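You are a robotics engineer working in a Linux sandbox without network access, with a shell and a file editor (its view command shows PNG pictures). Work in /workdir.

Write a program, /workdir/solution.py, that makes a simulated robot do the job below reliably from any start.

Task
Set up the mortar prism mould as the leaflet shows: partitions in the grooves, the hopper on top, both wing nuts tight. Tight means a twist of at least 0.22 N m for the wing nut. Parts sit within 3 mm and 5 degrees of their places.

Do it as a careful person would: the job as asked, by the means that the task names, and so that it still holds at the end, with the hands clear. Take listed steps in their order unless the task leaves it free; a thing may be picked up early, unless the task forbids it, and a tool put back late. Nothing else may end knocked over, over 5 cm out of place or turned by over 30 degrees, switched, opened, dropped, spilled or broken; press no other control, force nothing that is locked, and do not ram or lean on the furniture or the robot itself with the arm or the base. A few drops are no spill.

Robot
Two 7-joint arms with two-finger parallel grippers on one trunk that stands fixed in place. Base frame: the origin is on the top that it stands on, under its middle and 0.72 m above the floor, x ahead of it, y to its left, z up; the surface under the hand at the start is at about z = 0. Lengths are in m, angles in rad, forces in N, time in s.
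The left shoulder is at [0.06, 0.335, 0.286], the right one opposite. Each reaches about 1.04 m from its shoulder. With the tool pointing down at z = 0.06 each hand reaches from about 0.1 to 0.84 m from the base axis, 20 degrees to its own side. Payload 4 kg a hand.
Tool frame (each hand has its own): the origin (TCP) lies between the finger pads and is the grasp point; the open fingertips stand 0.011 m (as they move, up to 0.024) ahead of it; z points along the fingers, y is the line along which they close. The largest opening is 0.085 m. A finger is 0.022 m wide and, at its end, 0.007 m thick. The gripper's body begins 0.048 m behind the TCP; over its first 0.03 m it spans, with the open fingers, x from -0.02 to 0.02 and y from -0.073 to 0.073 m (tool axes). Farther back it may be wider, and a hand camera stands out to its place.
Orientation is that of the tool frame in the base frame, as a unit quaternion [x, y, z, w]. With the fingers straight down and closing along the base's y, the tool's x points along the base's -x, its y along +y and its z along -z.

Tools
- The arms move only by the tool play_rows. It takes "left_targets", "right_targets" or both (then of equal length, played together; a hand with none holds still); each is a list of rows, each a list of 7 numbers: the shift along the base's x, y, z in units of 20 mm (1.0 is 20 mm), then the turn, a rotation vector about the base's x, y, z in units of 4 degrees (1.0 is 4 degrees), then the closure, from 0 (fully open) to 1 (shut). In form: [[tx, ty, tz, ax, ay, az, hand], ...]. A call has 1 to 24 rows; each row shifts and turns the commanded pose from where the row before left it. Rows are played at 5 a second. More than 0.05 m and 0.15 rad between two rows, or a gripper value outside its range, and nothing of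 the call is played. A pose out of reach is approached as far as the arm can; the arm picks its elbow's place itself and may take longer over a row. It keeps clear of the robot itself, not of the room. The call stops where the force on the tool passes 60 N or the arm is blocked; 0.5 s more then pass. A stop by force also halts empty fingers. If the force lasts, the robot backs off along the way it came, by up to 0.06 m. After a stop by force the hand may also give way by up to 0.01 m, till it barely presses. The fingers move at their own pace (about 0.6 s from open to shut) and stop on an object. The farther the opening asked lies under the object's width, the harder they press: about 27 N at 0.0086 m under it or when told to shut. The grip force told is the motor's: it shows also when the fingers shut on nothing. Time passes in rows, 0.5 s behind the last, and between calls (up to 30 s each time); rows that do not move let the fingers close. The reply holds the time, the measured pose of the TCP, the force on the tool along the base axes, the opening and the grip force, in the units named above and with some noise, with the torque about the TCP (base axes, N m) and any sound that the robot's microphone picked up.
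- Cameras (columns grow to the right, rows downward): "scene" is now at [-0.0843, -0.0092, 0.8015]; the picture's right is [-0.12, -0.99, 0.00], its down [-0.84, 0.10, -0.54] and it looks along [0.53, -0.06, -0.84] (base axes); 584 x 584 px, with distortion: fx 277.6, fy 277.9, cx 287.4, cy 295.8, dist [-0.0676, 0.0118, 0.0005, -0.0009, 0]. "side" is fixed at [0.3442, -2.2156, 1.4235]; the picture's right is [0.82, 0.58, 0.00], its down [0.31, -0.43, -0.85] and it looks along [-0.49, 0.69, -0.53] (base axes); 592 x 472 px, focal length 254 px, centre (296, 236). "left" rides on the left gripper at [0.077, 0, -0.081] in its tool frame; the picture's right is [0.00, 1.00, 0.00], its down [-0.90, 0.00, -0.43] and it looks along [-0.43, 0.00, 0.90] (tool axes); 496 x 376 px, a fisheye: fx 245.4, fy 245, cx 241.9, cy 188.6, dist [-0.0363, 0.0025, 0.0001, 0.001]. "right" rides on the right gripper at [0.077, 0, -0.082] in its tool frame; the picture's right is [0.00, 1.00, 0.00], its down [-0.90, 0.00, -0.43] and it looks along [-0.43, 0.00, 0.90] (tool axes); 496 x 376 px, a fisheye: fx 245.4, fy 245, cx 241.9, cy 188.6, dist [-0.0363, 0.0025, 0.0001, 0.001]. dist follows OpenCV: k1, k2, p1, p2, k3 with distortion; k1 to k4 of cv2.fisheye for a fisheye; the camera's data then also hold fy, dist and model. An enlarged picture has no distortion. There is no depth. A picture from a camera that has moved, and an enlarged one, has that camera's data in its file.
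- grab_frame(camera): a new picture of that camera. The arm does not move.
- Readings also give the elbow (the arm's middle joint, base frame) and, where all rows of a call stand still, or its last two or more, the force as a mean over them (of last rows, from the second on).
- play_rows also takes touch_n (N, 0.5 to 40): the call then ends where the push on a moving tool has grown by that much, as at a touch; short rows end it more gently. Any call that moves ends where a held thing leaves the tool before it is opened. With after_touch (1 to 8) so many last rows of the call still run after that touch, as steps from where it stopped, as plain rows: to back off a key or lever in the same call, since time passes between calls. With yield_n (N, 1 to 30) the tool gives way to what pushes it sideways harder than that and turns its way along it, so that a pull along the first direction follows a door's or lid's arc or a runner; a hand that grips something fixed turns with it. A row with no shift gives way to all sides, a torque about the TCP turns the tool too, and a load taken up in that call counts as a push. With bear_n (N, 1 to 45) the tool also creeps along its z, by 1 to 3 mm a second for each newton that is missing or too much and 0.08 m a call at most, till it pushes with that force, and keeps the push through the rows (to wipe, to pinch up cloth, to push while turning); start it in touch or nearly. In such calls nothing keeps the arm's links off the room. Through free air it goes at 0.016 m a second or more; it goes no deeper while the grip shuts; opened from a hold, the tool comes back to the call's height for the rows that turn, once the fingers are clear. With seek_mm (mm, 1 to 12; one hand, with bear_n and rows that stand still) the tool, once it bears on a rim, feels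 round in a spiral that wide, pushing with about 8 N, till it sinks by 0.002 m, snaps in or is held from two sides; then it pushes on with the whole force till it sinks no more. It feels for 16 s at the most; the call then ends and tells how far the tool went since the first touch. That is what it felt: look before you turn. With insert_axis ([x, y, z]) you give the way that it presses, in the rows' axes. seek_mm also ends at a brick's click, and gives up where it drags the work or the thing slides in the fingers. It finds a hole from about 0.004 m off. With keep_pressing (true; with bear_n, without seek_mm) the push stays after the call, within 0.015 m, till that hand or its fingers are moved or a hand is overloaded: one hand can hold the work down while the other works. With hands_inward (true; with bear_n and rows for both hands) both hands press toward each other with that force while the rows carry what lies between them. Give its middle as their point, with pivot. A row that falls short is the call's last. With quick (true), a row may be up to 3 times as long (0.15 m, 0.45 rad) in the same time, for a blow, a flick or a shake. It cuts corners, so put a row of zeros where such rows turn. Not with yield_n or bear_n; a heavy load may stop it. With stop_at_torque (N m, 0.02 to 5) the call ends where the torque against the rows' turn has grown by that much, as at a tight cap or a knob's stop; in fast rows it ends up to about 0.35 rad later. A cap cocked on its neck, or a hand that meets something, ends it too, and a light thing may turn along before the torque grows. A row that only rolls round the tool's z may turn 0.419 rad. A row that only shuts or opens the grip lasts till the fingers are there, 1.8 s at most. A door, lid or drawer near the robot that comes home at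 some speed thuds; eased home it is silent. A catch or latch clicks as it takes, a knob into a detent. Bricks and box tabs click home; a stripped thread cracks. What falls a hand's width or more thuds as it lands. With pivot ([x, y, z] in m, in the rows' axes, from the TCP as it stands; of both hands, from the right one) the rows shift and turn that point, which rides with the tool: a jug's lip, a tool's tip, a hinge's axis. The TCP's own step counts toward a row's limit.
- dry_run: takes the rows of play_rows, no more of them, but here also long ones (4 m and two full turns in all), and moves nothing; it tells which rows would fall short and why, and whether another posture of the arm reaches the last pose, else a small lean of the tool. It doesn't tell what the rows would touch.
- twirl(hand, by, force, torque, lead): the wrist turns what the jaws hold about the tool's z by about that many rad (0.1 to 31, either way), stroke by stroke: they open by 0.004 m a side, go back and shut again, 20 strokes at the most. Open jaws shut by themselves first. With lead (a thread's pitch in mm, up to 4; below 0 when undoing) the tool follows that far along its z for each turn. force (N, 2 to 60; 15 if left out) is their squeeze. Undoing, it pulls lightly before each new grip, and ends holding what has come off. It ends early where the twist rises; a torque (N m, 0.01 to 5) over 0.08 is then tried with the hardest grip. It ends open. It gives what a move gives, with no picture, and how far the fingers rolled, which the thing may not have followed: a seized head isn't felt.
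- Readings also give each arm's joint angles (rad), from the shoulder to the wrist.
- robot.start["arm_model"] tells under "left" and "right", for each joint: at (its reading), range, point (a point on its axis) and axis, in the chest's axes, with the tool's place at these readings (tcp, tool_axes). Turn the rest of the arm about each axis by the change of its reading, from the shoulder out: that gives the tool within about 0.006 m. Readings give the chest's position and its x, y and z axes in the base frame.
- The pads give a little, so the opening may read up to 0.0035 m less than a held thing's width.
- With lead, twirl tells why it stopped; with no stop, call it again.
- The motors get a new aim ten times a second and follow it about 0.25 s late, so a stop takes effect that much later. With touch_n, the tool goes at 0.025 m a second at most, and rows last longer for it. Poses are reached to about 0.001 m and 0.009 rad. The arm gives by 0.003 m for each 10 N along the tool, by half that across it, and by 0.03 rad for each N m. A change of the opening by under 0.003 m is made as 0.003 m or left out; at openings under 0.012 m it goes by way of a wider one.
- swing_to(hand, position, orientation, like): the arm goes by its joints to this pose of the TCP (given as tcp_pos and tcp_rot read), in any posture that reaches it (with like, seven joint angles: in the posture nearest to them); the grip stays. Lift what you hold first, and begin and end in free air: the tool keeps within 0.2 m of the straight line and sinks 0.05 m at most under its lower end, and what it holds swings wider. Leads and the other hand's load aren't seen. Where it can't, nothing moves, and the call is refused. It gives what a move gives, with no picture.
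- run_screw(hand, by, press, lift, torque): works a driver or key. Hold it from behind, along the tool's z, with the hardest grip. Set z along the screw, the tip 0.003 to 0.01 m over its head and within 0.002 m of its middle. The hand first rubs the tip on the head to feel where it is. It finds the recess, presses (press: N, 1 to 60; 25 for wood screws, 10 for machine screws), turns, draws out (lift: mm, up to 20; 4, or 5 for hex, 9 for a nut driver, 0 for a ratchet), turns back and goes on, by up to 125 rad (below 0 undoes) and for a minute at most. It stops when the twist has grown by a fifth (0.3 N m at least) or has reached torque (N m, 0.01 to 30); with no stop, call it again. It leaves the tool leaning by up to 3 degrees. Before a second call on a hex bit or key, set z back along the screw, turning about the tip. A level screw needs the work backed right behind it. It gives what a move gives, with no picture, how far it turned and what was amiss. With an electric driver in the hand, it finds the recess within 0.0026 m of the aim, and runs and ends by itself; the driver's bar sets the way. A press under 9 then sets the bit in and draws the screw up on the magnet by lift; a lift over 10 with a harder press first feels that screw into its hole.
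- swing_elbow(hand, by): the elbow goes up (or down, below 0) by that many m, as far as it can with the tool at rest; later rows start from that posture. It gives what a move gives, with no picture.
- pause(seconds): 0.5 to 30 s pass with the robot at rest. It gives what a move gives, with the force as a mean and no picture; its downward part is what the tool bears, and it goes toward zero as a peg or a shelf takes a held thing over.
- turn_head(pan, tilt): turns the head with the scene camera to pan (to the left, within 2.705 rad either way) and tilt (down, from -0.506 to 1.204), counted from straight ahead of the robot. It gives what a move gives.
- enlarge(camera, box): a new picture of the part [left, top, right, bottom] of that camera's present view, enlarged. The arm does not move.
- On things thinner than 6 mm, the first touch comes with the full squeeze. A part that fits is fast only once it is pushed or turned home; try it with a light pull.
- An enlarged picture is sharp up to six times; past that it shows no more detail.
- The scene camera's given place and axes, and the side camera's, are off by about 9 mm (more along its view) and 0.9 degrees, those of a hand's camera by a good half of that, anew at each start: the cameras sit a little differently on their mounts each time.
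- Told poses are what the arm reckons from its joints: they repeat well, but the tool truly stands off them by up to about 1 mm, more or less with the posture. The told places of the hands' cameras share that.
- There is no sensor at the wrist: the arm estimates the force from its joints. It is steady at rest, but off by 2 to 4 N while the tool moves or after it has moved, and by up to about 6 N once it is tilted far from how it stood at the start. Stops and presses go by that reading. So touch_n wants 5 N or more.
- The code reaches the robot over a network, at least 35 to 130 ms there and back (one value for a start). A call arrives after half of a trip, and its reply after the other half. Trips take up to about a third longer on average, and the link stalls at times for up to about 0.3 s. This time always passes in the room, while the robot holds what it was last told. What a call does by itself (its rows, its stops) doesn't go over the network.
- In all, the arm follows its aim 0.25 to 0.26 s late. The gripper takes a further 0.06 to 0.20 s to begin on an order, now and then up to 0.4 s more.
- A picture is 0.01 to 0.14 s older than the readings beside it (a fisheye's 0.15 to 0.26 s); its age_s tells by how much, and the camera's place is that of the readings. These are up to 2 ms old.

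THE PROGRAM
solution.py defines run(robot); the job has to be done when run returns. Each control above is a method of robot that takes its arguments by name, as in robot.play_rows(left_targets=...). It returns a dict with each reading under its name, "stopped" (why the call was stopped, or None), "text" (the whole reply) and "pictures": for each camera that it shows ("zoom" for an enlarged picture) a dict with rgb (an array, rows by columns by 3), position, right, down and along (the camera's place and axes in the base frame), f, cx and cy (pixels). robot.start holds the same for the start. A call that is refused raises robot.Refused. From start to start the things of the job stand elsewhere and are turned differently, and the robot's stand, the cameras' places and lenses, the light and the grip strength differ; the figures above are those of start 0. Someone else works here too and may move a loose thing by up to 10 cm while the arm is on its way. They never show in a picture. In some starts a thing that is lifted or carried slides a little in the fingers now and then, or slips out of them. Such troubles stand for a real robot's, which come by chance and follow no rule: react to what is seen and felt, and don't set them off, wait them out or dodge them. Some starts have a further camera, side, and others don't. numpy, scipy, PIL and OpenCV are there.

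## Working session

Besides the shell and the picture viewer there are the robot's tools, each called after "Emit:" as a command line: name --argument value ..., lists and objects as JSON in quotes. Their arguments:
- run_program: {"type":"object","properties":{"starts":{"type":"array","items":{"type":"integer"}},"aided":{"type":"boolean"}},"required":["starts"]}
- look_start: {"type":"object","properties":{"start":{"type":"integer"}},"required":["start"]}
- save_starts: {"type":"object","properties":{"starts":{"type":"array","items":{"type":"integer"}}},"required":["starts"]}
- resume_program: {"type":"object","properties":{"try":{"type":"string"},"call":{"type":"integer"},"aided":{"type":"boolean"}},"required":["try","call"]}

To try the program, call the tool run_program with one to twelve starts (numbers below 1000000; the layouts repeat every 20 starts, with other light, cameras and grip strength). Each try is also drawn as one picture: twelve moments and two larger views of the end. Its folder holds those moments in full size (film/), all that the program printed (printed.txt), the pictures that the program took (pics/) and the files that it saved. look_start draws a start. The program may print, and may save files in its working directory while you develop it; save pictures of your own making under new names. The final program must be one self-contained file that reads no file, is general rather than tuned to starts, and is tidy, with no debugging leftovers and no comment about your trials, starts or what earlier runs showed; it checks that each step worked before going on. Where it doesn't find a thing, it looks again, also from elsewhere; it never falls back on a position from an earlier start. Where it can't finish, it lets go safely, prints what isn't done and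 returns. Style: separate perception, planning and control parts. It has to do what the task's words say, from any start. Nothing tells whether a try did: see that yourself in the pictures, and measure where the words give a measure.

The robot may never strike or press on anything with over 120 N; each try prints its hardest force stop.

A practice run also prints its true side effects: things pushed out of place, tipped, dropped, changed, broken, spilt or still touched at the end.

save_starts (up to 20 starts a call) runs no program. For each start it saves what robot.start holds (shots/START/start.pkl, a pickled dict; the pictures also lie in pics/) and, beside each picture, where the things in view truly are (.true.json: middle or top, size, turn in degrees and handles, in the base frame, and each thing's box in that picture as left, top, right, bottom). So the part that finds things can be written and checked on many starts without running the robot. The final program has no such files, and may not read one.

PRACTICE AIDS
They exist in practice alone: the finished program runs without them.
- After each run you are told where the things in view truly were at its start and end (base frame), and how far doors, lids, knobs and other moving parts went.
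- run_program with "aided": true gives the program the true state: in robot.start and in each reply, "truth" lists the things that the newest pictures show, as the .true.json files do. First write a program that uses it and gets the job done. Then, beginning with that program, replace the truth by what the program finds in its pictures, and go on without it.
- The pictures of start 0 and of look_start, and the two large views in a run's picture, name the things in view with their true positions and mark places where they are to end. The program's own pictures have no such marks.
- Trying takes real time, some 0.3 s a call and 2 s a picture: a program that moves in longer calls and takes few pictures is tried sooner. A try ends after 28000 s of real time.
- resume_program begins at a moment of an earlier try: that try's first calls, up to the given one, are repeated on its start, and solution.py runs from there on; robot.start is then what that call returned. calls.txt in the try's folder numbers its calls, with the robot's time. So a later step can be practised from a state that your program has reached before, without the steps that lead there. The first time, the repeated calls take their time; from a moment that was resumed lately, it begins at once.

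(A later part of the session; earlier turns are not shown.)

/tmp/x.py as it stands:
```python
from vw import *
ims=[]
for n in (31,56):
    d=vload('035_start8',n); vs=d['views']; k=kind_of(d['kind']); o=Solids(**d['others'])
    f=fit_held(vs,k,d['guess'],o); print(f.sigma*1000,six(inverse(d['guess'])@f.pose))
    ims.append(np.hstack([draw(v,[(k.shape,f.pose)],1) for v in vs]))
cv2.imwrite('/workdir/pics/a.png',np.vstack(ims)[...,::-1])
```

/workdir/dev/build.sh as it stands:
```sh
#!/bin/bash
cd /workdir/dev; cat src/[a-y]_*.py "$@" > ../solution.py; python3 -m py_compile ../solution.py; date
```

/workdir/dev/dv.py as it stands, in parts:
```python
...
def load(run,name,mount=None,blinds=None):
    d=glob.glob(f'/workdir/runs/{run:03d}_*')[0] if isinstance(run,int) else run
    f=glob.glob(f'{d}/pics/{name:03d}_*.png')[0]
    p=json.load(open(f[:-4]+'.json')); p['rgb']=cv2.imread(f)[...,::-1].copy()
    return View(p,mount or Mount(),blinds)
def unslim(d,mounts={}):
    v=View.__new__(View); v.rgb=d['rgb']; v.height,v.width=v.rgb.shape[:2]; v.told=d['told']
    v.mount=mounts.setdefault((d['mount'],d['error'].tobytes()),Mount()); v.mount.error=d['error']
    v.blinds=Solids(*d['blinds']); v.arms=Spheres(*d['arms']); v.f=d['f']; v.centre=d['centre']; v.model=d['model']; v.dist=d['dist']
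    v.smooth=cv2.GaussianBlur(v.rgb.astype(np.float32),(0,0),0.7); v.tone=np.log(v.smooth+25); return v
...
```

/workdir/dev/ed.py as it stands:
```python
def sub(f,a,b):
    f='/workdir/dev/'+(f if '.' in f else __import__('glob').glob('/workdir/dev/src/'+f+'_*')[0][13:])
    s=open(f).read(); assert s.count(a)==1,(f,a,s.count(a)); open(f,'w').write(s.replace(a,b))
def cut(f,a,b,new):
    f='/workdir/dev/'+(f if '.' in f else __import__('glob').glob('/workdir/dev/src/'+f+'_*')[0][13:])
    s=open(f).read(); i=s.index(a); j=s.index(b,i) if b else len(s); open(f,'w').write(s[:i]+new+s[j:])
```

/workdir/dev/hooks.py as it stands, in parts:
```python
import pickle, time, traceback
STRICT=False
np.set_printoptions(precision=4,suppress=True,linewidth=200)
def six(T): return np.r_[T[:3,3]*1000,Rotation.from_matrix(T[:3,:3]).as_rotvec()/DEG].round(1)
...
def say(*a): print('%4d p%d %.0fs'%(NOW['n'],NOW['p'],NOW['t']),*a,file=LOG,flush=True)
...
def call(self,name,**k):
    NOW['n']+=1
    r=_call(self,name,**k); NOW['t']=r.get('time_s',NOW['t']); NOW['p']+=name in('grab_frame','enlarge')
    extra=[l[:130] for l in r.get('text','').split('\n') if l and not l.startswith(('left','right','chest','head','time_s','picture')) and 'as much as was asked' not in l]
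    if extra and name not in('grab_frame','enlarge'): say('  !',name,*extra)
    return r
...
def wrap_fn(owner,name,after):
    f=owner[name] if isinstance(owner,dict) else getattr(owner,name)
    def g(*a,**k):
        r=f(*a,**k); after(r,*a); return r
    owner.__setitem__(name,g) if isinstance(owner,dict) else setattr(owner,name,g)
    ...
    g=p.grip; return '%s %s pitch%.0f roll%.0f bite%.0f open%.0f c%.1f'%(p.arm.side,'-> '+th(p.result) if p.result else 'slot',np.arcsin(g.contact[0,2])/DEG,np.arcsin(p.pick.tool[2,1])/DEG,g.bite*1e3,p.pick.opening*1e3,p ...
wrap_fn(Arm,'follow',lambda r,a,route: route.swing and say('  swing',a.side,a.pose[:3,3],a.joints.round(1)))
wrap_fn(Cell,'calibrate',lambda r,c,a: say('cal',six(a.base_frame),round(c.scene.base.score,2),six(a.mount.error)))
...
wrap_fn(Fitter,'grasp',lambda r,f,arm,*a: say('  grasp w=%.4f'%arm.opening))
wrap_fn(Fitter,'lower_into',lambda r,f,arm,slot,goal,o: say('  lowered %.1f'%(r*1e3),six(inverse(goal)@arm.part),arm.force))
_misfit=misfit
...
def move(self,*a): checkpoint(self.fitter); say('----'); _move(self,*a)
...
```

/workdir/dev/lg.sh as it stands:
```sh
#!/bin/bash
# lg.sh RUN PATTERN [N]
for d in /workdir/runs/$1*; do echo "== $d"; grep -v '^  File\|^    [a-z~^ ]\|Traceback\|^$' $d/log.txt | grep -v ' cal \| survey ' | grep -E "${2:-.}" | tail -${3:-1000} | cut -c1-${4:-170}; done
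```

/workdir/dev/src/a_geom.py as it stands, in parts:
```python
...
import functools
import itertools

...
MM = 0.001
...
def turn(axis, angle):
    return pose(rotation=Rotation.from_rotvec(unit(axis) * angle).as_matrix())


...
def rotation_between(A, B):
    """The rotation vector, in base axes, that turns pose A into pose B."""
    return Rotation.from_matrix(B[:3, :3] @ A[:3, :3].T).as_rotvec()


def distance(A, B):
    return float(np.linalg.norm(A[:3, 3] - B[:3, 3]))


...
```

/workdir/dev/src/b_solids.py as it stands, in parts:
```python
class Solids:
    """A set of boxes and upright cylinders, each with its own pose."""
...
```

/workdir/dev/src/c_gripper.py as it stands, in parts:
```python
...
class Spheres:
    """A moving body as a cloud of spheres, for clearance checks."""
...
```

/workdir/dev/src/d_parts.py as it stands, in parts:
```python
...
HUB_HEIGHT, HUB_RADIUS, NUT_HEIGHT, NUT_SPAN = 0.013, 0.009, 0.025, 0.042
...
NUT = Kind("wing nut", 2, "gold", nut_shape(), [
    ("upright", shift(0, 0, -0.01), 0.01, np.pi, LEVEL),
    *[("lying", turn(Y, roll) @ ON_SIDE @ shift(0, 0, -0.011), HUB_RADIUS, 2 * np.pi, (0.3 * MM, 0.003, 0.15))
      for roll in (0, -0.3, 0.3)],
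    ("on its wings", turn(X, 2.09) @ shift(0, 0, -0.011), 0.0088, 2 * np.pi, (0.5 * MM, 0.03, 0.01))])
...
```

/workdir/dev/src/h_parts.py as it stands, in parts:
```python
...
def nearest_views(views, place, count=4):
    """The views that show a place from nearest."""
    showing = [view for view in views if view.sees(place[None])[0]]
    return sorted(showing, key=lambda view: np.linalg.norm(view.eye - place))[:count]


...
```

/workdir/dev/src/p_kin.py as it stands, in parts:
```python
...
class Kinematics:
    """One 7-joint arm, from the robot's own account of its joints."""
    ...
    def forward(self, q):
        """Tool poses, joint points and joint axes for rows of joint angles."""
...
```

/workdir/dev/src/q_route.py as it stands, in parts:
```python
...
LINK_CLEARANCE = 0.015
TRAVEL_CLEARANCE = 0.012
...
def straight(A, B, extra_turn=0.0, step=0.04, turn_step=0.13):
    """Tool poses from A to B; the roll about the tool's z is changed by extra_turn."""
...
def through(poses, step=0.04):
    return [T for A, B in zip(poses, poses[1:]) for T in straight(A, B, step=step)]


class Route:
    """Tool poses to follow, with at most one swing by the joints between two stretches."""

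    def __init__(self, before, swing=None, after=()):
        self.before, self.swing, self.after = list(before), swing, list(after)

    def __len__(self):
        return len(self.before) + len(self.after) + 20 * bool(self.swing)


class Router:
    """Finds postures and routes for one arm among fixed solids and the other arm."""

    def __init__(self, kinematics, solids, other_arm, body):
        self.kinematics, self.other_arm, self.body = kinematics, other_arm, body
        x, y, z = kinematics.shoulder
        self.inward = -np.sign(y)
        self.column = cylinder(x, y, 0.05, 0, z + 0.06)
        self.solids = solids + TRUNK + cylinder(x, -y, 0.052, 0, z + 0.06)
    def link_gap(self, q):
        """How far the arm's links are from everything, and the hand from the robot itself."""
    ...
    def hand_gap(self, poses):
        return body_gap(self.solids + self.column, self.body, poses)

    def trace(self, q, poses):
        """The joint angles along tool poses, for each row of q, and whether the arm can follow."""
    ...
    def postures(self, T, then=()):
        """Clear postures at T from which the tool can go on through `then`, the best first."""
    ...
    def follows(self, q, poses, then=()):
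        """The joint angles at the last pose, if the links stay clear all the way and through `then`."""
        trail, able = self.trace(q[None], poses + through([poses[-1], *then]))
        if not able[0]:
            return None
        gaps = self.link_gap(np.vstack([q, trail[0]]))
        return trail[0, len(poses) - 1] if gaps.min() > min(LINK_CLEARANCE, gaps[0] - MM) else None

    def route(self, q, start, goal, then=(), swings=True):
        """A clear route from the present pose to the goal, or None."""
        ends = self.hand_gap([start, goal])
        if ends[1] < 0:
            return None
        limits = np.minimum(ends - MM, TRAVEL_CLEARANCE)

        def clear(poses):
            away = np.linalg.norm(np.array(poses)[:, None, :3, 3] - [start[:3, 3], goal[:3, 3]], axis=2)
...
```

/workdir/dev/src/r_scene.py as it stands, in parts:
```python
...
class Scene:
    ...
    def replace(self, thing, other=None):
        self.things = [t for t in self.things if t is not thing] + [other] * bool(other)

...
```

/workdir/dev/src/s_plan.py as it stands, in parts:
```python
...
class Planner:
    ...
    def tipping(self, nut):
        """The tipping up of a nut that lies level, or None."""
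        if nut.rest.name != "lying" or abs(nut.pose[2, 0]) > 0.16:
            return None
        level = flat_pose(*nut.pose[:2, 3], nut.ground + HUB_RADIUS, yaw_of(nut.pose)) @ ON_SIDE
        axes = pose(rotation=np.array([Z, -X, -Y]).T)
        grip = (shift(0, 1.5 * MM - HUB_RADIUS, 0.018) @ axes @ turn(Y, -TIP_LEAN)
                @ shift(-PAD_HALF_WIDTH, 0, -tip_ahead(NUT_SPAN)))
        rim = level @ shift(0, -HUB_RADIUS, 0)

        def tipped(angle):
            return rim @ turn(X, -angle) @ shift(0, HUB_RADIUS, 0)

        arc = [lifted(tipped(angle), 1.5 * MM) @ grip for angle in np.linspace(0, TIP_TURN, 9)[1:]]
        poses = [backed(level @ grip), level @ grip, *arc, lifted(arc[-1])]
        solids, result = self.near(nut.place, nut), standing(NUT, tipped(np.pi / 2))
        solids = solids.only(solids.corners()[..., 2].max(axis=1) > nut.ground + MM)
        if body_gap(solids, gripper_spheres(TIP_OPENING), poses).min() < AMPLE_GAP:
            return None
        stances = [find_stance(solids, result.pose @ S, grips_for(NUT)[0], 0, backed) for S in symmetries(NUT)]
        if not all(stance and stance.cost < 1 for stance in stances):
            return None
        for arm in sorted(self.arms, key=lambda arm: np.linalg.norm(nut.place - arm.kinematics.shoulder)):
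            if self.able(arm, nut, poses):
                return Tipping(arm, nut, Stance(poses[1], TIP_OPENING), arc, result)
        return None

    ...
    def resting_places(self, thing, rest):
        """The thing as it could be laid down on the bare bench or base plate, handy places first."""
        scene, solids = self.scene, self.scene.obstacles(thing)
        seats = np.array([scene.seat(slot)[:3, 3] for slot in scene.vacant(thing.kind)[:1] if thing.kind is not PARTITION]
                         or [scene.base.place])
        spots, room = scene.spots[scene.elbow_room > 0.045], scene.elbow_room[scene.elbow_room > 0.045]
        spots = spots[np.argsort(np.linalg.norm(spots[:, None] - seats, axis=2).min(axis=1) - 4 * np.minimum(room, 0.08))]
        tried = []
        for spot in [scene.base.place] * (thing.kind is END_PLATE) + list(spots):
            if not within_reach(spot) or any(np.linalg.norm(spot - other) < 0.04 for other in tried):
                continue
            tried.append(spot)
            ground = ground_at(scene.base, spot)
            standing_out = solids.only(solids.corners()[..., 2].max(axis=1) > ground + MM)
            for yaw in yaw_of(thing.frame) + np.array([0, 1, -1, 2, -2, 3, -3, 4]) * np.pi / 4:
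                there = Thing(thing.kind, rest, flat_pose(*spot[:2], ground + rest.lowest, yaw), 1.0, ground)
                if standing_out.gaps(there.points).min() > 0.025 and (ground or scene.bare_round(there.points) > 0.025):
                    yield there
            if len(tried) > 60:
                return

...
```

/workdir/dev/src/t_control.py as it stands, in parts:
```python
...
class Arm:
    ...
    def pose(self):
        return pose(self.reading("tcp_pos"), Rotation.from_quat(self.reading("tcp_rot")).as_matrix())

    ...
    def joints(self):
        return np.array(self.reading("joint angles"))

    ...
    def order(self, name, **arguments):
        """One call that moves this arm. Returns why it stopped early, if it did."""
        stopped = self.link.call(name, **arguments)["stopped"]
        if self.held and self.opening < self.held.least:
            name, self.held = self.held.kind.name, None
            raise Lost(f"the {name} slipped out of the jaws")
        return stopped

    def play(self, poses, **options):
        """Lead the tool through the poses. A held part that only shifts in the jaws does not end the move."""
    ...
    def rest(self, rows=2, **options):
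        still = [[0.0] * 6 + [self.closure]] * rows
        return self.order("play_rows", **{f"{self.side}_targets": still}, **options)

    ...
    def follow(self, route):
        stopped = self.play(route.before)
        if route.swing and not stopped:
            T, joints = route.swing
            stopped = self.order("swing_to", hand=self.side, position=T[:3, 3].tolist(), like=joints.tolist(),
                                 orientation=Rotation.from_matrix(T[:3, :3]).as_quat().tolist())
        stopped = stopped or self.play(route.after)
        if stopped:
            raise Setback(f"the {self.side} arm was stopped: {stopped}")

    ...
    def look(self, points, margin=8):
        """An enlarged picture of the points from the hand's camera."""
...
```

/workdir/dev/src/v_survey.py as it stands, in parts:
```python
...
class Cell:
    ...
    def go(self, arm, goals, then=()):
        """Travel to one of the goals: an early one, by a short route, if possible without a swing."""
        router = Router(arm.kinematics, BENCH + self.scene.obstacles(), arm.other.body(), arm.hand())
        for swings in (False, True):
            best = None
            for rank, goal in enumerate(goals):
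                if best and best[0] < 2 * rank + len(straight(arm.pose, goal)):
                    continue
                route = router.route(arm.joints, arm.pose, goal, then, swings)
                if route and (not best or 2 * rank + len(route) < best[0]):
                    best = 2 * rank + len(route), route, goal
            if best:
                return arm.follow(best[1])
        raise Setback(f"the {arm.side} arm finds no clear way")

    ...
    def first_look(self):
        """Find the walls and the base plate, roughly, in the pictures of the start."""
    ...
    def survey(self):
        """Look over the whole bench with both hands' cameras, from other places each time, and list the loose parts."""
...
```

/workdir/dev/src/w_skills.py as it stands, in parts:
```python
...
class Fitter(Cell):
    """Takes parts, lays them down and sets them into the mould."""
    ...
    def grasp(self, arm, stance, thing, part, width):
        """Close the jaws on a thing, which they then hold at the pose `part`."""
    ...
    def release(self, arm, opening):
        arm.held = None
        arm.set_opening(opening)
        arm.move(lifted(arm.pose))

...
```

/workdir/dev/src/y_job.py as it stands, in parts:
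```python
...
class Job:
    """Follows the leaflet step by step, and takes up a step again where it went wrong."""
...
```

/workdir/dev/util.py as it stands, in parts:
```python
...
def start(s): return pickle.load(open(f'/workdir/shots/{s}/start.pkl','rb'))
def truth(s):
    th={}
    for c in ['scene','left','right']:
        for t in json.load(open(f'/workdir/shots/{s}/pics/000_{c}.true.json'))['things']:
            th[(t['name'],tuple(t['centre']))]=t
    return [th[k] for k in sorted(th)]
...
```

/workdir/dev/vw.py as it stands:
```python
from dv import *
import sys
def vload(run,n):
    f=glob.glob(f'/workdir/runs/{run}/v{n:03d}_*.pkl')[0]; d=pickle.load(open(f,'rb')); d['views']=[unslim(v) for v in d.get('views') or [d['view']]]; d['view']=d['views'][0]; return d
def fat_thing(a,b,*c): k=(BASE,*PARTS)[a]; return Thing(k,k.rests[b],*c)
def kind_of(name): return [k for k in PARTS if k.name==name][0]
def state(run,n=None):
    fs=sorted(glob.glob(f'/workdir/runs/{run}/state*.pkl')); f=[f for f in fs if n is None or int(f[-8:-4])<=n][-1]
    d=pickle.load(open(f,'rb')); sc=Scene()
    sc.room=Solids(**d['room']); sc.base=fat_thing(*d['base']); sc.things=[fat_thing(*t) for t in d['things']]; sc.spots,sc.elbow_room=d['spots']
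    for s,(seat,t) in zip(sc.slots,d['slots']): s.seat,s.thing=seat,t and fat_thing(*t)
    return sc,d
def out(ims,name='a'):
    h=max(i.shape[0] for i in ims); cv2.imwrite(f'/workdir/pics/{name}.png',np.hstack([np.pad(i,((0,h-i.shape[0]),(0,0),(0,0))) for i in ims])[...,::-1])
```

```bash
cd /workdir/dev; ./lg.sh 036_start4 . 12 220; grep -n "" ../runs/036_start4/calls.txt | tail -4 | cut -c1-500; ./lg.sh 036_start8 . 8 220;  ./lg.sh 036_start12 . 8 220; ls ../runs/036_start4 ../runs/036_start12 | head -80 | tr '\n' ' '
```

```text
== /workdir/runs/036_start4
 101 p25 154s   mould [-1.  -0.3  0.2 -0.1  0.1  0.1] 
 102 p25 155s    aim [-0.4 -0.6 -0.1  0.2  0.2 -0.1]
 103 p25 157s   lowered -0.3 [ 1.1 -0.2 -0.2  0.2  0.2  0.1] [ 0.6  0.3 -5.6]
 107 p26 160s   mould [-1.2 -0.6  0.1 -0.1  0.   0. ] 
 107 p26 160s   misfit end plate [ 0.507  -0.1116 -0.8907] 0.3
 107 p26 160s ----
 112 p27 171s  see partition upright (0.3357 0.3086 0.0239) -169 s0.84 was [ 1.   0.1  0.2  0.4 -0.   0.4]
 112 p27 171s PLAN left slot pitch0 roll-0 bite20 open26 c1.2
 117 p27 178s   grasp w=0.0100
 118 p27 179s SETBACK Setback('the partition does not come free')
    Job(robot).run()
<run_path>.Setback: the partition does not come free
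115:115 175.5 s play_rows
116:116 176.7 s play_rows
117:117 177.9 s play_rows
118:118 179.1 s play_rows
== /workdir/runs/036_start8
 135 p33 201s ----
 139 p34 207s  see partition upright (0.3372 0.2297 0.0258) -0 s0.96 was [ 0.5  5.   1.8  9.4 -0.  -0. ]
 139 p34 207s PLAN left slot pitch0 roll-0 bite20 open26 c1.3
 144 p34 215s   grasp w=0.0100
 145 p34 217s   ! play_rows stopped in row 5 (left hand): the held thing left the tool; the commanded pose is now the measured one
 145 p34 217s SETBACK Lost('the partition slipped out of the jaws')
    Job(robot).run()
<run_path>.Lost: the partition slipped out of the jaws
== /workdir/runs/036_start12
 293 p66 407s   misfit sleeve [-0.5874  0.4155 -0.0074] 0.1
 293 p66 407s ----
 299 p67 418s  see wing nut lying (0.4989 0.1301 0.0090) 141 s0.93 was [-0.7  2.2  0.1 -0.2 -5.9 -0.6]
 299 p67 418s PLAN left -> wing nut lying (0.1600 -0.1860 0.0089) -84 s1.00 pitch0 roll0 bite6 open29 c2.3
 304 p67 426s   grasp w=0.0132
 306 p67 428s SETBACK Setback('the left arm finds no clear way')
    Job(robot).run()
<run_path>.Setback: the left arm finds no clear way
../runs/036_start12: calls.txt film film.png go0306.pkl log.txt pics printed.txt solution.py state0056.pkl state0079.pkl state0106.pkl state0135.pkl state0162.pkl state0189.pkl state0216.pkl state0241.pkl state0268.pkl state0293.pkl survey018.pkl v019_see.pkl v020_held.pkl v021_held.pkl v023_see.pkl v024_held.pkl v025_held.pkl v027_see.pkl v029_held.pkl v031_held.pkl v034_see.pkl v036_held.pkl v038_held.pkl v041_see.pkl v043_held.pkl v045_held.pkl v048_see.pkl v050_held.pkl v052_held.pkl v055_see.pkl v056_held.pkl v057_held.pkl v059_see.pkl v060_held.pkl v061_held.pkl v063_see.pkl v064_held.pkl v065_held.pkl v067_see.pkl  ../runs/036_start4: calls.txt film film.png log.txt pics printed.txt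 solution.py state0057.pkl state0080.pkl state0107.pkl survey018.pkl v019_see.pkl v020_held.pkl v021_held.pkl v023_see.pkl v024_held.pkl v025_held.pkl v027_see.pkl 
```

View /workdir/runs/036_start4/film.png

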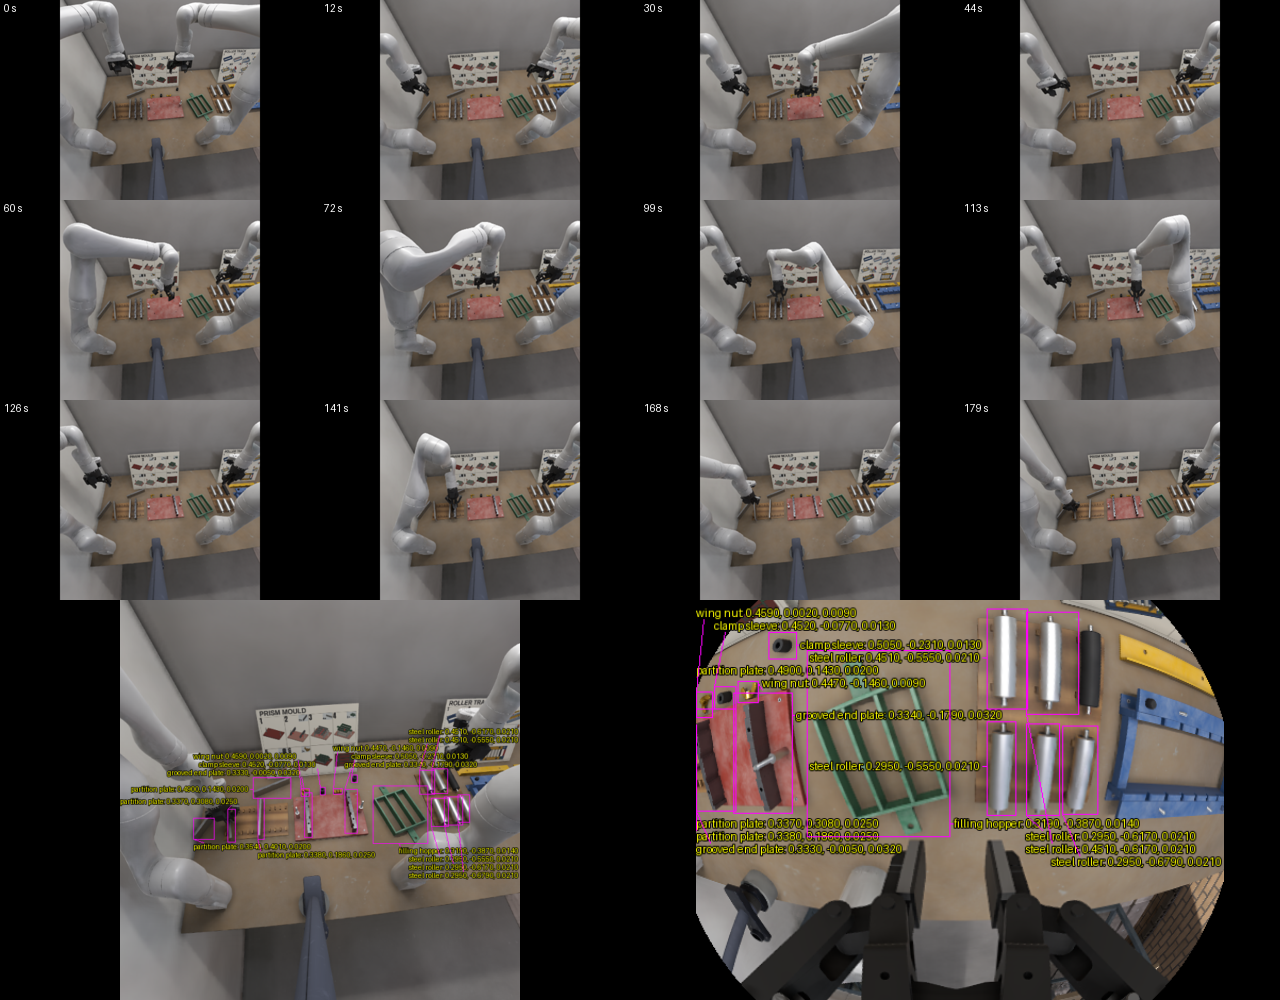

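```bash
cd /workdir/dev; export OMP_NUM_THREADS=1; python3 - <<'E'
from vw import *
d=vload('036_start4',27); v=d['view']
d2=vload('036_start8',34); v2=d2['view']
s=pickle.load(open('/workdir/runs/036_start4/survey018.pkl','rb')); vs=[unslim(x) for x in s['views']]
near=nearest_views(vs,np.array([.337,.308,.02]),2)
out([v.rgb,v2.rgb])
print(v.rgb.shape)
E
cat util.py | head -30; ls ../shots | head -30 | tr '\n' ' '
```

```text
(496, 496, 3)
import numpy as np, cv2, pickle, json
from scipy.spatial.transform import Rotation as Rot
def axes(p): return np.array([p['right'],p['down'],p['along']]).T
def project(p,X):
    x=(np.asarray(X,float)-p['position'])@axes(p)
    m=p.get('model'); f=p['f']; fy=p.get('fy',f)
    if m=='fisheye':
        r=np.hypot(x[...,0],x[...,1]); th=np.arctan2(r,x[...,2]); k=p['dist']; t2=th*th
        s=th*(1+t2*(k[0]+t2*(k[1]+t2*(k[2]+t2*k[3]))))/np.maximum(r,1e-12)
        a,b=x[...,0]*s,x[...,1]*s
    else:
        a,b=x[...,0]/x[...,2],x[...,1]/x[...,2]
        if m=='radial':
            k1,k2,p1,p2,k3=p['dist']; r2=a*a+b*b; g=1+r2*(k1+r2*(k2+r2*k3))
            a,b=a*g+2*p1*a*b+p2*(r2+2*a*a), b*g+p1*(r2+2*b*b)+2*p2*a*b
    return np.stack([p['cx']+f*a,p['cy']+fy*b],-1)
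def ortho(p,x0,x1,y0,y1,z=0,res=0.002):
    xs=np.arange(x1,x0,-res); ys=np.arange(y1,y0,-res)
    X=np.stack(np.broadcast_arrays(xs[:,None],ys[None,:],z),-1)
    uv=project(p,X).astype(np.float32)
    return cv2.remap(p['rgb'],uv[...,0],uv[...,1],cv2.INTER_LINEAR)
def start(s): return pickle.load(open(f'/workdir/shots/{s}/start.pkl','rb'))
def truth(s):
    th={}
    for c in ['scene','left','right']:
        for t in json.load(open(f'/workdir/shots/{s}/pics/000_{c}.true.json'))['things']:
            th[(t['name'],tuple(t['centre']))]=t
    return [th[k] for k in sorted(th)]
def save(name,rgb): cv2.imwrite('/workdir/pics/'+name,np.ascontiguousarray(rgb[...,::-1]))
def grid(ims,n):
0 1 10 11 12 13 14 15 16 17 18 19 2 20 3 31 4 40 5 6 7 8 9 
```

View /workdir/pics/a.png

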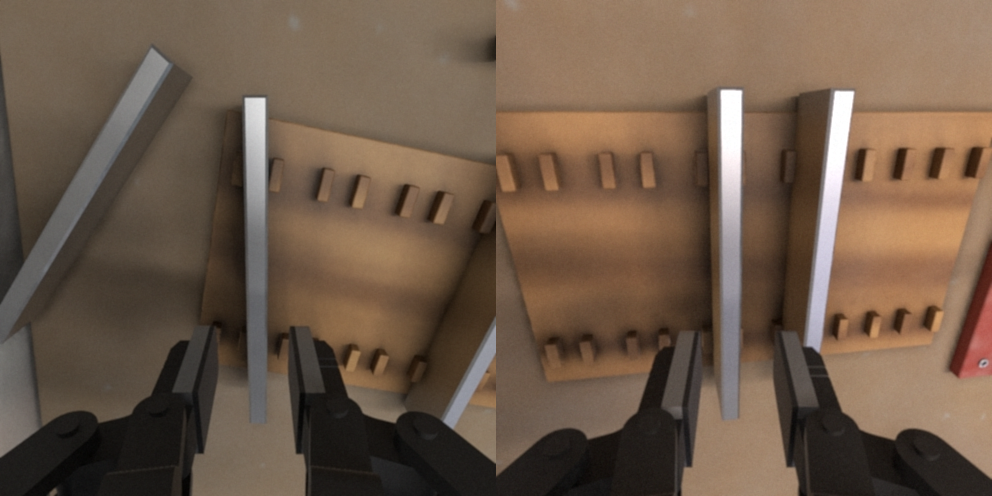

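```bash
cd /workdir/dev; export OMP_NUM_THREADS=1; python3 - <<'E'
from util import *
for s in range(20):
    t=truth(s); ep=[x for x in t if 'plate' in x['name']]
    lf=[x for x in t if x['name']=='leaflet']
    by=lf[0]['centre'][1]-0.05 if lf else 0
    print(s,' | '.join('%s %.3f %.3f %.3f %d'%(x['name'][0],*x['centre'],((x['yaw']+(90 if x['name'][0]=='g' else 0)+90)%180-90)) for x in sorted(ep,key=lambda x:x['centre'][1])))
E
ls ../runs | head -40 | tr '\n' ' '
```

```text
0 g 0.338 0.098 0.025 0 | p 0.338 0.186 0.025 0 | p 0.338 0.230 0.025 0 | g 0.404 0.274 0.026 1 | p 0.338 0.318 0.025 0 | p 0.421 0.373 0.020 -10
1 g 0.288 0.098 0.025 0 | g 0.288 0.142 0.025 0 | p 0.419 0.209 0.023 -16 | p 0.221 0.254 0.025 -14 | p 0.288 0.318 0.025 0 | p 0.223 0.391 0.020 17
2 g 0.338 0.098 0.025 0 | g 0.338 0.142 0.025 0 | p 0.338 0.186 0.025 0 | p 0.518 0.228 0.020 89 | p 0.338 0.230 0.025 0 | p 0.390 0.392 0.020 -12
3 g 0.242 0.065 0.020 -3 | g 0.288 0.098 0.025 0 | p 0.288 0.186 0.025 0 | p 0.288 0.274 0.025 0 | p 0.442 0.300 0.020 -79 | p 0.267 0.381 0.020 31
4 g 0.338 0.098 0.025 0 | g 0.338 0.142 0.025 0 | p 0.490 0.143 0.020 -68 | p 0.338 0.186 0.025 0 | p 0.337 0.308 0.025 11 | p 0.354 0.401 0.020 -30
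5 g 0.463 -0.072 0.020 -86 | g 0.338 0.098 0.025 0 | p 0.455 0.200 0.023 -5 | p 0.271 0.213 0.025 -6 | p 0.253 0.275 0.025 -2 | p 0.426 0.354 0.020 -72
6 g 0.330 0.115 0.020 0 | g 0.346 0.147 0.025 -1 | p 0.290 0.214 0.025 3 | p 0.457 0.356 0.020 69 | p 0.288 0.368 0.025 0 | p 0.264 0.444 0.020 -22
7 g 0.338 0.098 0.025 0 | g 0.338 0.142 0.025 0 | p 0.290 0.167 0.025 3 | p 0.508 0.176 0.020 78 | p 0.340 0.252 0.025 -4 | p 0.461 0.363 0.020 -26
8 g 0.338 0.098 0.025 0 | g 0.338 0.142 0.025 0 | p 0.338 0.186 0.025 0 | p 0.338 0.230 0.025 0 | p 0.337 0.293 0.025 1 | p 0.381 0.374 0.020 -28
9 p 0.356 0.265 0.020 -3 | g 0.338 0.298 0.025 0 | g 0.338 0.342 0.025 0 | p 0.338 0.386 0.025 0 | p 0.481 0.451 0.023 9 | p 0.372 0.569 0.008 38
10 g 0.338 0.098 0.025 0 | g 0.338 0.142 0.025 0 | p 0.338 0.230 0.025 0 | p 0.484 0.261 0.020 -89 | p 0.338 0.318 0.025 0 | p 0.245 0.410 0.020 -3
11 g 0.338 0.298 0.025 0 | p 0.338 0.386 0.025 0 | g 0.242 0.430 0.026 0 | p 0.483 0.447 0.020 60 | p 0.301 0.565 0.020 0 | p 0.351 0.623 0.020 12
12 g 0.338 0.198 0.025 0 | g 0.338 0.242 0.025 0 | p 0.338 0.286 0.025 0 | p 0.446 0.358 0.020 -87 | p 0.338 0.418 0.025 0 | p 0.332 0.495 0.020 17
13 g 0.338 0.098 0.025 0 | p 0.338 0.186 0.025 0 | g 0.481 0.206 0.020 -76 | p 0.338 0.230 0.025 0 | p 0.338 0.318 0.025 0 | p 0.418 0.357 0.020 -9
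14 g 0.338 0.198 0.025 0 | g 0.338 0.242 0.025 0 | p 0.337 0.285 0.025 0 | p 0.338 0.330 0.025 0 | p 0.170 0.350 0.020 81 | p 0.441 0.496 0.020 13
15 p 0.266 0.062 0.020 4 | g 0.338 0.098 0.025 0 | g 0.472 0.140 0.020 84 | p 0.338 0.274 0.025 0 | p 0.290 0.318 0.025 5 | p 0.468 0.382 0.020 -19
16 g 0.338 0.098 0.025 0 | p 0.338 0.186 0.025 0 | p 0.448 0.221 0.020 86 | p 0.338 0.230 0.025 0 | p 0.338 0.274 0.025 0 | g 0.297 0.396 0.020 23
17 g 0.338 0.148 0.025 0 | g 0.338 0.192 0.025 0 | p 0.300 0.261 0.025 1 | p 0.510 0.283 0.020 -79 | p 0.338 0.324 0.025 0 | p 0.418 0.428 0.020 -30
18 g 0.338 0.298 0.025 0 | g 0.338 0.342 0.025 0 | p 0.341 0.407 0.025 -1 | p 0.152 0.495 0.020 -15 | p 0.333 0.496 0.025 -2 | p 0.337 0.567 0.005 1
19 g 0.338 0.298 0.025 0 | p 0.338 0.386 0.025 0 | p 0.338 0.430 0.025 0 | g 0.463 0.460 0.020 -90 | p 0.338 0.474 0.025 0 | p 0.164 0.559 0.020 15
002_start0 003_start0 004_start0 005_start0 006_start0 007_start0 008_start0 009_start0 010_start0 011_start0 012_start0 013_start0 014_start0 015_start0 016_start0 018_start0 019_start8 020_start8 021_start8 022_start8 023_start8 024_start8 025_start8 026_start8 027_start1 027_start14 027_start16 027_start9 028_start1 028_start14 028_start16 028_start9 029_start0 029_start2 029_start3 029_start4 029_start5 029_start6 029_start7 029_start8 
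```

```bash
cd /workdir/dev; export OMP_NUM_THREADS=1; cat t7.py | head -30; cat > t9.py <<'E'
from vw import *
f=glob.glob(f'/workdir/runs/{sys.argv[1]}/go*.pkl')[-1]; d=pickle.load(open(f,'rb'))
st=start(int(sys.argv[1].split('start')[1])%20)
chest = pose(st["chest position"], np.array(st["chest axes"]).T)
K=Kinematics(st['arm_model'][d['side']],chest)
R=Router(K,Solids(**d['solids']),Spheres(**d['other']),Spheres(**d['hand']))
print(d['side'],d['q'],six(d['pose']),[six(g) for g in d['goals']],[six(g) for g in d['then']])
print('hand gaps',R.hand_gap([d['pose'],*d['goals']]),'link',R.link_gap(d['q'][None]))
for g in d['goals'][:3]:
    P=R.postures(g,d['then']); print(len(P),P[:4],R.link_gap(P[:4]) if len(P) else '')
    t0=time.time(); r=R.route(d['q'],d['pose'],g,d['then']); print(r and (len(r),r.swing is not None),time.time()-t0)
E
python3 t9.py 036_start12
```

```text
from dv import *
from t2 import FakeLink
import sys,os
def cell(s):
    d=survey(s); st=start(s); L=FakeLink(st); arms=[Arm(L,h) for h in('left','right')]; arms[0].other,arms[1].other=arms[1],arms[0]
    sc=Scene(); sc.base=Thing(BASE,BASE.rests[0],d['base']); vs=d['views'][2:]
    f=f'/tmp/scene{s}.pkl'
    if not os.path.exists(f):
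        m=BenchMap(vs); sc.room=m.room().grown(0.005); th=find_parts(vs,sc.base,sc.fixed(),sc.wanted())
        sp=m.elbow_room(union(t.solids for t in th if t.kind in(HOPPER,SLEEVE,NUT)))
        pickle.dump((sc.room.__dict__,[(PARTS.index(t.kind),t.kind.rests.index(t.rest),t.frame,t.score,t.ground) for t in th],sp),open(f,'wb'))
    r,th,sp=pickle.load(open(f,'rb')); sc.room=Solids(**r); sc.things=[Thing(PARTS[a],PARTS[a].rests[b],*c) for a,b,*c in th]; sc.spots,sc.elbow_room=sp
    for a,sg in zip(arms,(1,-1)):
        T=flat_pose(sc.base.place[0],sc.base.place[1]+sg*.4,.3,0)@DOWN
        q=Router(a.kinematics,sc.room,Spheres([(9,9,9)],0),gripper_spheres(.085)).postures(T)[0]
        c,r,_=link_spheres(a.kinematics,q[None]); a.parked_body=Spheres(c[0],r)+gripper_spheres(.085).at(T)
    return sc,arms
def desc(p):
    if isinstance(p,Tipping): return 'tip'+p.arm.side[0].upper()
    g=p.grip; pit=np.arcsin(g.contact[0,2])/DEG; roll=np.arcsin(p.pick.tool[2,1])/DEG
    return ('st(%.2f,%.2f)'%tuple(p.result.place[:2]) if p.result else '')+'%s%s'%(p.thing.kind.name[0],p.arm.side[0].upper())+(' p%.0f'%pit)*int(abs(pit)>1)+(' r%.0f'%roll)*int(abs(roll)>4)+(' b')*int(g.bite in(.014,.01) and p.thing.kind is not NUT)+(' x')*int(abs(g.contact[0,3])>.001)+(' c%.1f'%p.cost)*int(p.cost>3.5)
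if __name__=='__main__':
  for s in map(int,sys.argv[1:]):
    sc,arms=cell(s); P=Planner(sc,arms); out=[]; t0=time.time()
    for t in list(sc.things):
        if t.kind in (SLEEVE,NUT) and not Planner(sc.when_due(t.kind),arms).graspable(t,2.5):
            p=P.staging(t,arms); out.append('early '+(desc(p) if p else 'NONE'))
            if p: sc.replace(t,p.result)
    for kind in PARTS:
        while sc.vacant(kind):
left [ 1.1    0.958  1.206  1.658 -0.911  1.239 -2.145] [ 497.1   124.9   101.4   -59.28 -167.88   -1.6 ] [array([ 164.47, -185.51,   81.39,  134.08, -120.1 ,   -0.  ])] [array([ 164.47, -185.51,   36.39,  134.08, -120.1 ,   -0.  ])]
hand gaps [0.0485 0.0414] link [0.05]
35 [[ 1.1251  0.7977 -0.4195  1.5147  0.3781  0.9102 -0.2054]
 [ 1.0236  0.8462 -0.6114  1.51    0.5514  0.9622 -0.336 ]
 [ 0.9399  0.9068 -0.7878  1.5062  0.7089  1.0302 -0.4493]
 [ 0.874   0.9766 -0.9492  1.5033  0.8506  1.111  -0.5449]] [0.05 0.05 0.05 0.05]
None 1.5307724475860596
```

```bash
cd /workdir/dev; export OMP_NUM_THREADS=1; cat t9.py > /tmp/x.py; cat >> /tmp/x.py <<'E'
q,start_,goal,then=d['q'],d['pose'],d['goals'][0],d['then']
def raised(T, height, x=None, y=None): return pose([T[0, 3] if x is None else x, T[1, 3] if y is None else y, max(T[2, 3], height)], T[:3, :3])
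mid_y = K.shoulder[1] + 0.2 * R.inward
st_ = [(raised(start_, h), raised(goal, h)) for h in (0.15,0.2, 0.3)]+[(raised(start_, h, x, y), raised(goal, h, x, y)) for h in (0.2, 0.3) for x, y in ((0.36, None), (0.38, mid_y), (0.45, mid_y))]
arr=R.postures(goal,then)
for A,B in st_:
    out_=through([start_,raised(start_,A[2,3]),A],.03); back=through([B,raised(goal,B[2,3]),goal],.03)
    for ex in (0,2*np.pi,-2*np.pi):
        P=out_+straight(A,B,ex)+back; tr,ab=R.trace(q[None],P); g=R.link_gap(tr[0])
        print(A[:3,3],round(ex),ab,len(tr[0]),len(P),'link %.3f@%d'%(g.min(),g.argmin()),'hand %.3f'%R.hand_gap(P).min(),tr[0,-1].round(1))
E
python3 - 036_start12 < /tmp/x.py | tail -27
```

```text
[0.4971 0.1249 0.15  ] 0 [False] 9 26 link -0.031@8 hand 0.032 [ 1.5  1.   1.5  1.7 -1.   1.4 -3.1]
[0.4971 0.1249 0.15  ] 6 [ True] 38 38 link -0.049@36 hand 0.032 [ 1.5  0.8  0.3  1.5 -0.3  0.9  0.3]
[0.4971 0.1249 0.15  ] -6 [False] 10 74 link 0.048@9 hand 0.032 [ 1.3  1.   1.5  1.7 -1.   1.4 -3.1]
[0.4971 0.1249 0.2   ] 0 [False] 10 29 link -0.017@9 hand 0.041 [ 1.5  0.9  1.5  1.7 -0.9  1.5 -3. ]
[0.4971 0.1249 0.2   ] 6 [ True] 41 41 link -0.052@39 hand 0.041 [ 1.6  0.8  0.3  1.5 -0.3  0.9  0.3]
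[0.4971 0.1249 0.2   ] -6 [False] 11 77 link 0.049@10 hand 0.041 [ 1.3  0.9  1.5  1.6 -0.9  1.5 -3. ]
[0.4971 0.1249 0.3   ] 0 [False] 13 36 link -0.019@12 hand 0.041 [ 1.5  0.8  1.6  1.4 -0.8  1.7 -3. ]
[0.4971 0.1249 0.3   ] 6 [ True] 48 48 link -0.061@46 hand 0.041 [ 1.6  0.8  0.4  1.5 -0.3  0.9  0.3]
[0.4971 0.1249 0.3   ] -6 [False] 14 84 link 0.045@13 hand 0.041 [ 1.3  0.8  1.6  1.4 -0.8  1.7 -3.1]
[0.36   0.1249 0.2   ] 0 [False] 14 39 link -0.066@13 hand 0.041 [ 1.6  0.9  1.6  1.8 -0.9  1.5 -3. ]
[0.36   0.1249 0.2   ] 6 [ True] 51 51 link -0.053@49 hand 0.041 [ 1.6  0.8  0.3  1.5 -0.3  0.9  0.3]
[0.36   0.1249 0.2   ] -6 [False] 15 87 link -0.055@14 hand 0.041 [ 1.6  0.9  1.7  1.9 -0.8  1.5 -3. ]
[0.38 0.13 0.2 ] 0 [False] 15 44 link -0.028@10 hand 0.041 [ 1.5  0.9  1.7  1.9 -0.8  1.4 -2.9]
[0.38 0.13 0.2 ] 6 [ True] 56 56 link -0.048@54 hand 0.041 [ 1.5  0.8  0.3  1.5 -0.2  0.9  0.3]
[0.38 0.13 0.2 ] -6 [False] 15 92 link -0.027@9 hand 0.041 [ 1.5  0.9  1.7  1.9 -0.8  1.5 -3. ]
[0.45 0.13 0.2 ] 0 [False] 13 44 link 0.039@7 hand 0.041 [ 1.3  0.9  1.6  1.7 -0.9  1.5 -3. ]
[0.45 0.13 0.2 ] 6 [ True] 56 56 link -0.037@54 hand 0.041 [ 1.5  0.8  0.2  1.5 -0.2  0.9  0.2]
[0.45 0.13 0.2 ] -6 [False] 13 92 link 0.039@6 hand 0.041 [ 1.3  0.9  1.6  1.7 -0.9  1.5 -3. ]
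[0.36   0.1249 0.3   ] 0 [False] 17 46 link -0.070@15 hand 0.041 [ 1.6  0.8  1.7  1.6 -0.8  1.7 -3. ]
[0.36   0.1249 0.3   ] 6 [ True] 58 58 link -0.062@56 hand 0.041 [ 1.6  0.8  0.4  1.5 -0.3  0.9  0.3]
[0.36   0.1249 0.3   ] -6 [False] 17 94 link -0.065@16 hand 0.041 [ 1.6  0.7  1.8  1.7 -0.7  1.6 -2.9]
[0.38 0.13 0.3 ] 0 [False] 17 51 link -0.042@15 hand 0.041 [ 1.5  0.7  1.8  1.7 -0.7  1.6 -2.9]
[0.38 0.13 0.3 ] 6 [ True] 63 63 link -0.065@61 hand 0.041 [ 1.6  0.8  0.4  1.5 -0.3  0.9  0.4]
[0.38 0.13 0.3 ] -6 [False] 17 99 link -0.041@15 hand 0.041 [ 1.5  0.7  1.8  1.7 -0.7  1.6 -3. ]
[0.45 0.13 0.3 ] 0 [False] 15 51 link 0.027@11 hand 0.041 [ 1.3  0.8  1.6  1.5 -0.7  1.7 -2.9]
[0.45 0.13 0.3 ] 6 [ True] 63 63 link -0.042@61 hand 0.041 [ 1.5  0.8  0.2  1.5 -0.2  0.9  0.3]
[0.45 0.13 0.3 ] -6 [False] 15 99 link 0.028@10 hand 0.041 [ 1.3  0.8  1.6  1.5 -0.8  1.7 -3. ]
```

```bash
cd /workdir/dev; export OMP_NUM_THREADS=1; python3 - <<'E'
from ed import *
cut('q','class Route:','class Router','''class Route:
    """Tool poses to follow, with swings by the joints (each to a pose and a posture) between two stretches."""

    def __init__(self, before, swings=(), after=()):
        self.before, self.swings, self.after = list(before), list(swings), list(after)

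    def __len__(self):
        return len(self.before) + len(self.after) + 20 * len(self.swings)


def raised(T, height, x=None, y=None):
    return pose([T[0, 3] if x is None else x, T[1, 3] if y is None else y, max(T[2, 3], height)], T[:3, :3])


''')
cut('q','    def route(self',None,'''    def can_swing(self, first, last, clear):
        """Whether a swing between two postures keeps near the straight line, level and clear."""
        swing = np.linspace(first, last, 30)
        tools = self.kinematics.forward(swing)[0]
        stray = tools[:, :3, 3] - np.linspace(tools[0, :3, 3], tools[-1, :3, 3], 30)
        if (np.linalg.norm(stray, axis=1).max() > 0.17 or tools[:, 2, 3].min() < tools[[0, -1], 2, 3].min() - 0.04
                or tools[:, 2, 2].max() > tools[[0, -1], 2, 2].max() + 0.3):
            return False
        gaps = self.link_gap(swing)
        return gaps.min() > min(LINK_CLEARANCE, gaps[0] - MM) and clear(tools)

    def swing_chain(self, first, lasts, hubs, clear):
        """A short chain of swings from `first` to one of `lasts`, by way of the hubs; None if none is found."""
        nodes = np.vstack([first, lasts, *hubs])
        apart = np.linalg.norm((nodes[:, None] - nodes) * (1, 1, 1, 1, 0.7, 0.7, 0.3), axis=2)
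        left = apart[:, 1:len(lasts) + 1].min(axis=1)
        queue, done = [(0.0, 0.0, [0])], set()
        for _ in range(1500):
            while queue and queue[0][2][-1] in done:
                heapq.heappop(queue)
            if not queue:
                break
            _, cost, chain = heapq.heappop(queue)
            if len(chain) > 1 and not self.can_swing(*nodes[chain[-2:]], clear):
                continue
            if 0 < chain[-1] <= len(lasts):
                return nodes[chain[1:]]
            done.add(chain[-1])
            for node, step in enumerate(0.5 + apart[chain[-1]] ** 2):
                heapq.heappush(queue, (cost + step + 2 * left[node], cost + step, chain + [node]))
        return None

    def route(self, q, start, goal, then=(), swings=0):
        """A clear route from the present pose to the goal, with no swing, one or several; or None."""
        ends = self.hand_gap([start, goal])
        if ends[1] < 0:
            return None
        limits = np.minimum(ends - MM, TRAVEL_CLEARANCE)

        def clear(poses):
            away = np.linalg.norm(np.array(poses)[:, None, :3, 3] - [start[:3, 3], goal[:3, 3]], axis=2)
            return (self.hand_gap(poses) > np.minimum((limits + 0.05 * away).min(axis=1), TRAVEL_CLEARANCE)).all()

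        def distinct(poses):
            return poses[:1] + [B for A, B in zip(poses, poses[1:]) if distance(A, B) > MM]

        def legs(A, B):
            lift, drop = raised(start, A[2, 3]), raised(goal, B[2, 3])
            return through(distinct([start, lift, A]), 0.03), through(distinct([B, drop, goal]), 0.03)

        mid_y = self.kinematics.shoulder[1] + 0.2 * self.inward
        stations = [(start, goal)] + [(raised(start, h), raised(goal, h)) for h in (0.15, 0.2, 0.3)]
        stations += [(raised(start, h, x, y), raised(goal, h, x, y))
                     for h in (0.2, 0.3) for x, y in ((0.36, None), (0.38, mid_y), (0.45, mid_y))]
        for A, B in stations if not swings else ():
            out, back = legs(A, B)
            roll = rotation_between(A, B) @ A[:3, 2]
            for extra in (0.0, -2 * np.pi * np.sign(roll)):
                poses = out + straight(A, B, extra) + back
                if clear(poses) and self.follows(q, poses, then) is not None:
                    return Route(poses)

        arrivals = self.postures(goal, then) if swings else ()
        for A, B in (stations[2:] if swings == 1 else stations[:4]) if len(arrivals) else ():
            out, back = legs(A, B)
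            first = self.follows(q, out) if out else q
            if first is None or not clear(out + [B] + back):
                continue
            trail, able = self.trace(arrivals[:12], [goal] + back[::-1] + [B])
            lasts = [last for last in trail[able, -1] if self.follows(last, [B] + back, then) is not None]
            if not lasts or min(A[2, 3], B[2, 3]) < 0.12:
                continue
            turned = [turn(Z, yaw) @ A for yaw in np.arange(6) * np.pi / 3]
            hubs = [A, B] + [raised(T, 0.28, 0.42, y) for T in turned for y in (mid_y, mid_y + 0.2 * self.inward)]
            chain = self.swing_chain(first, lasts, [self.postures(T)[::3] for T in hubs if swings > 1], clear)
            if chain is not None:
                return Route(out, zip([*self.kinematics.forward(chain)[0][:-1], B], chain), back)
        return None
''')
sub('a','import itertools','import heapq\nimport itertools')
sub('v','for swings in (False, True):','for swings in (0, 1, 2):')
cut('t','        if route.swing and not','        stopped = stopped or self.play(route.after)','''        for T, joints in route.swings:
            stopped = stopped or self.order("swing_to", hand=self.side, position=T[:3, 3].tolist(), like=joints.tolist(),
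                                            orientation=Rotation.from_matrix(T[:3, :3]).as_quat().tolist())
''')
sub('hooks.py',"route.swing and say('  swing',","route.swings and say('  swing',len(route.swings),")
sub('t9.py',"    t0=time.time(); r=R.route(d['q'],d['pose'],g,d['then']); print(r and (len(r),r.swing is not None),time.time()-t0)","    for k in range(3): t0=time.time(); r=R.route(d['q'],d['pose'],g,d['then'],k); print(k,r and (len(r),[(T[:3,3],q.round(1)) for T,q in r.swings]),time.time()-t0)")
E
python3 t9.py 036_start12; ls ../runs/*/go*.pkl
```

```text
left [ 1.1    0.958  1.206  1.658 -0.911  1.239 -2.145] [ 497.1   124.9   101.4   -59.28 -167.88   -1.6 ] [array([ 164.47, -185.51,   81.39,  134.08, -120.1 ,   -0.  ])] [array([ 164.47, -185.51,   36.39,  134.08, -120.1 ,   -0.  ])]
hand gaps [0.0485 0.0414] link [0.05]
35 [[ 1.1251  0.7977 -0.4195  1.5147  0.3781  0.9102 -0.2054]
 [ 1.0236  0.8462 -0.6114  1.51    0.5514  0.9622 -0.336 ]
 [ 0.9399  0.9068 -0.7878  1.5062  0.7089  1.0302 -0.4493]
 [ 0.874   0.9766 -0.9492  1.5033  0.8506  1.111  -0.5449]] [0.05 0.05 0.05 0.05]
0 None 0.8328733444213867
1 None 1.195610523223877
2 (45, [(array([ 0.42, -0.07,  0.28]), array([ 1.1,  0.6,  0.5,  1.2, -0.2,  1.4, -1. ])), (array([ 0.1645, -0.1855,  0.15  ]), array([ 1.2,  0.7, -0.2,  1.4,  0.2,  1. , -0. ]))]) 1.3802685737609863
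../runs/036_start12/go0306.pkl
```

```bash
cd /workdir/dev; export OMP_NUM_THREADS=1; python3 - <<'E'
from ed import *
sub('s','''if nut.rest.name != "lying" or abs(nut.pose[2, 0]) > 0.16:''','''if nut.rest.name != "lying":''')
sub('s','The tipping up of a nut that lies level, or None.','The tipping up of a nut that lies on its hub, or None.')
sub('s','''        spots = spots[np.argsort(np.linalg.norm(spots[:, None] - seats, axis=2).min(axis=1) - 4 * np.minimum(room, 0.08))]
''','''        way = np.linalg.norm(spots - seats[0], axis=1) + 0.5 * np.linalg.norm(spots - thing.place, axis=1)
        spots = spots[np.argsort(way + 3 * np.maximum(0.2 - spots[:, 0], 0) - 4 * np.minimum(room, 0.08))]
''')
sub('hooks.py',"    NOW['n']+=1\n","    NOW['n']+=1\n    if NOW['t']>LIMIT: raise RuntimeError('time')\n")
sub('hooks.py',"STRICT=False\n","STRICT=False; LIMIT=800\n")
sub('hooks.py',"wrap_fn(Fitter,'lower_into'","wrap_fn(Arm,'set_opening',lambda r,a,o: TRACE and say('  open',o,a.opening))\nTRACE=False\nwrap_fn(Fitter,'lower_into'")
E
cat > p10.py <<'E'
LIMIT=330
_tip=Fitter.tip_up
def tip_up(self,plan):
    arm=plan.arm; say('roll %.2f'%plan.thing.pose[2,0]); truth(self.link,'nut',plan.thing.pose)
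    self.grasp(arm, plan.pick, plan.thing, plan.thing.pose, NUT_SPAN)
    arm.held=None; arm.rest(1); arm.look(plan.thing.points,25)
    for k in (slice(0,3),slice(3,6),slice(6,9)):
        arm.play(plan.arc[k]); say('  arc',arm.opening,arm.force); truth(self.link,'nut',plan.thing.pose)
    self.release(arm, plan.pick.opening); truth(self.link,'nut',plan.result.pose)
    self.scene.replace(None, plan.result)
Fitter.tip_up=tip_up
def jrun(self):
    self.fitter.first_look(); self.fitter.survey()
    for nut in [t for t in self.scene.things if t.kind is NUT and t.rest.name!='upright']:
        try:
            self.move([nut],self.aside)
            self.move([self.scene.things[-1]],self.onward)
        except Setback as e: say('SETBACK',repr(e))
Job.run=jrun
E
./build.sh hooks.py p10.py
```

```text
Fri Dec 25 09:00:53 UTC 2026
```

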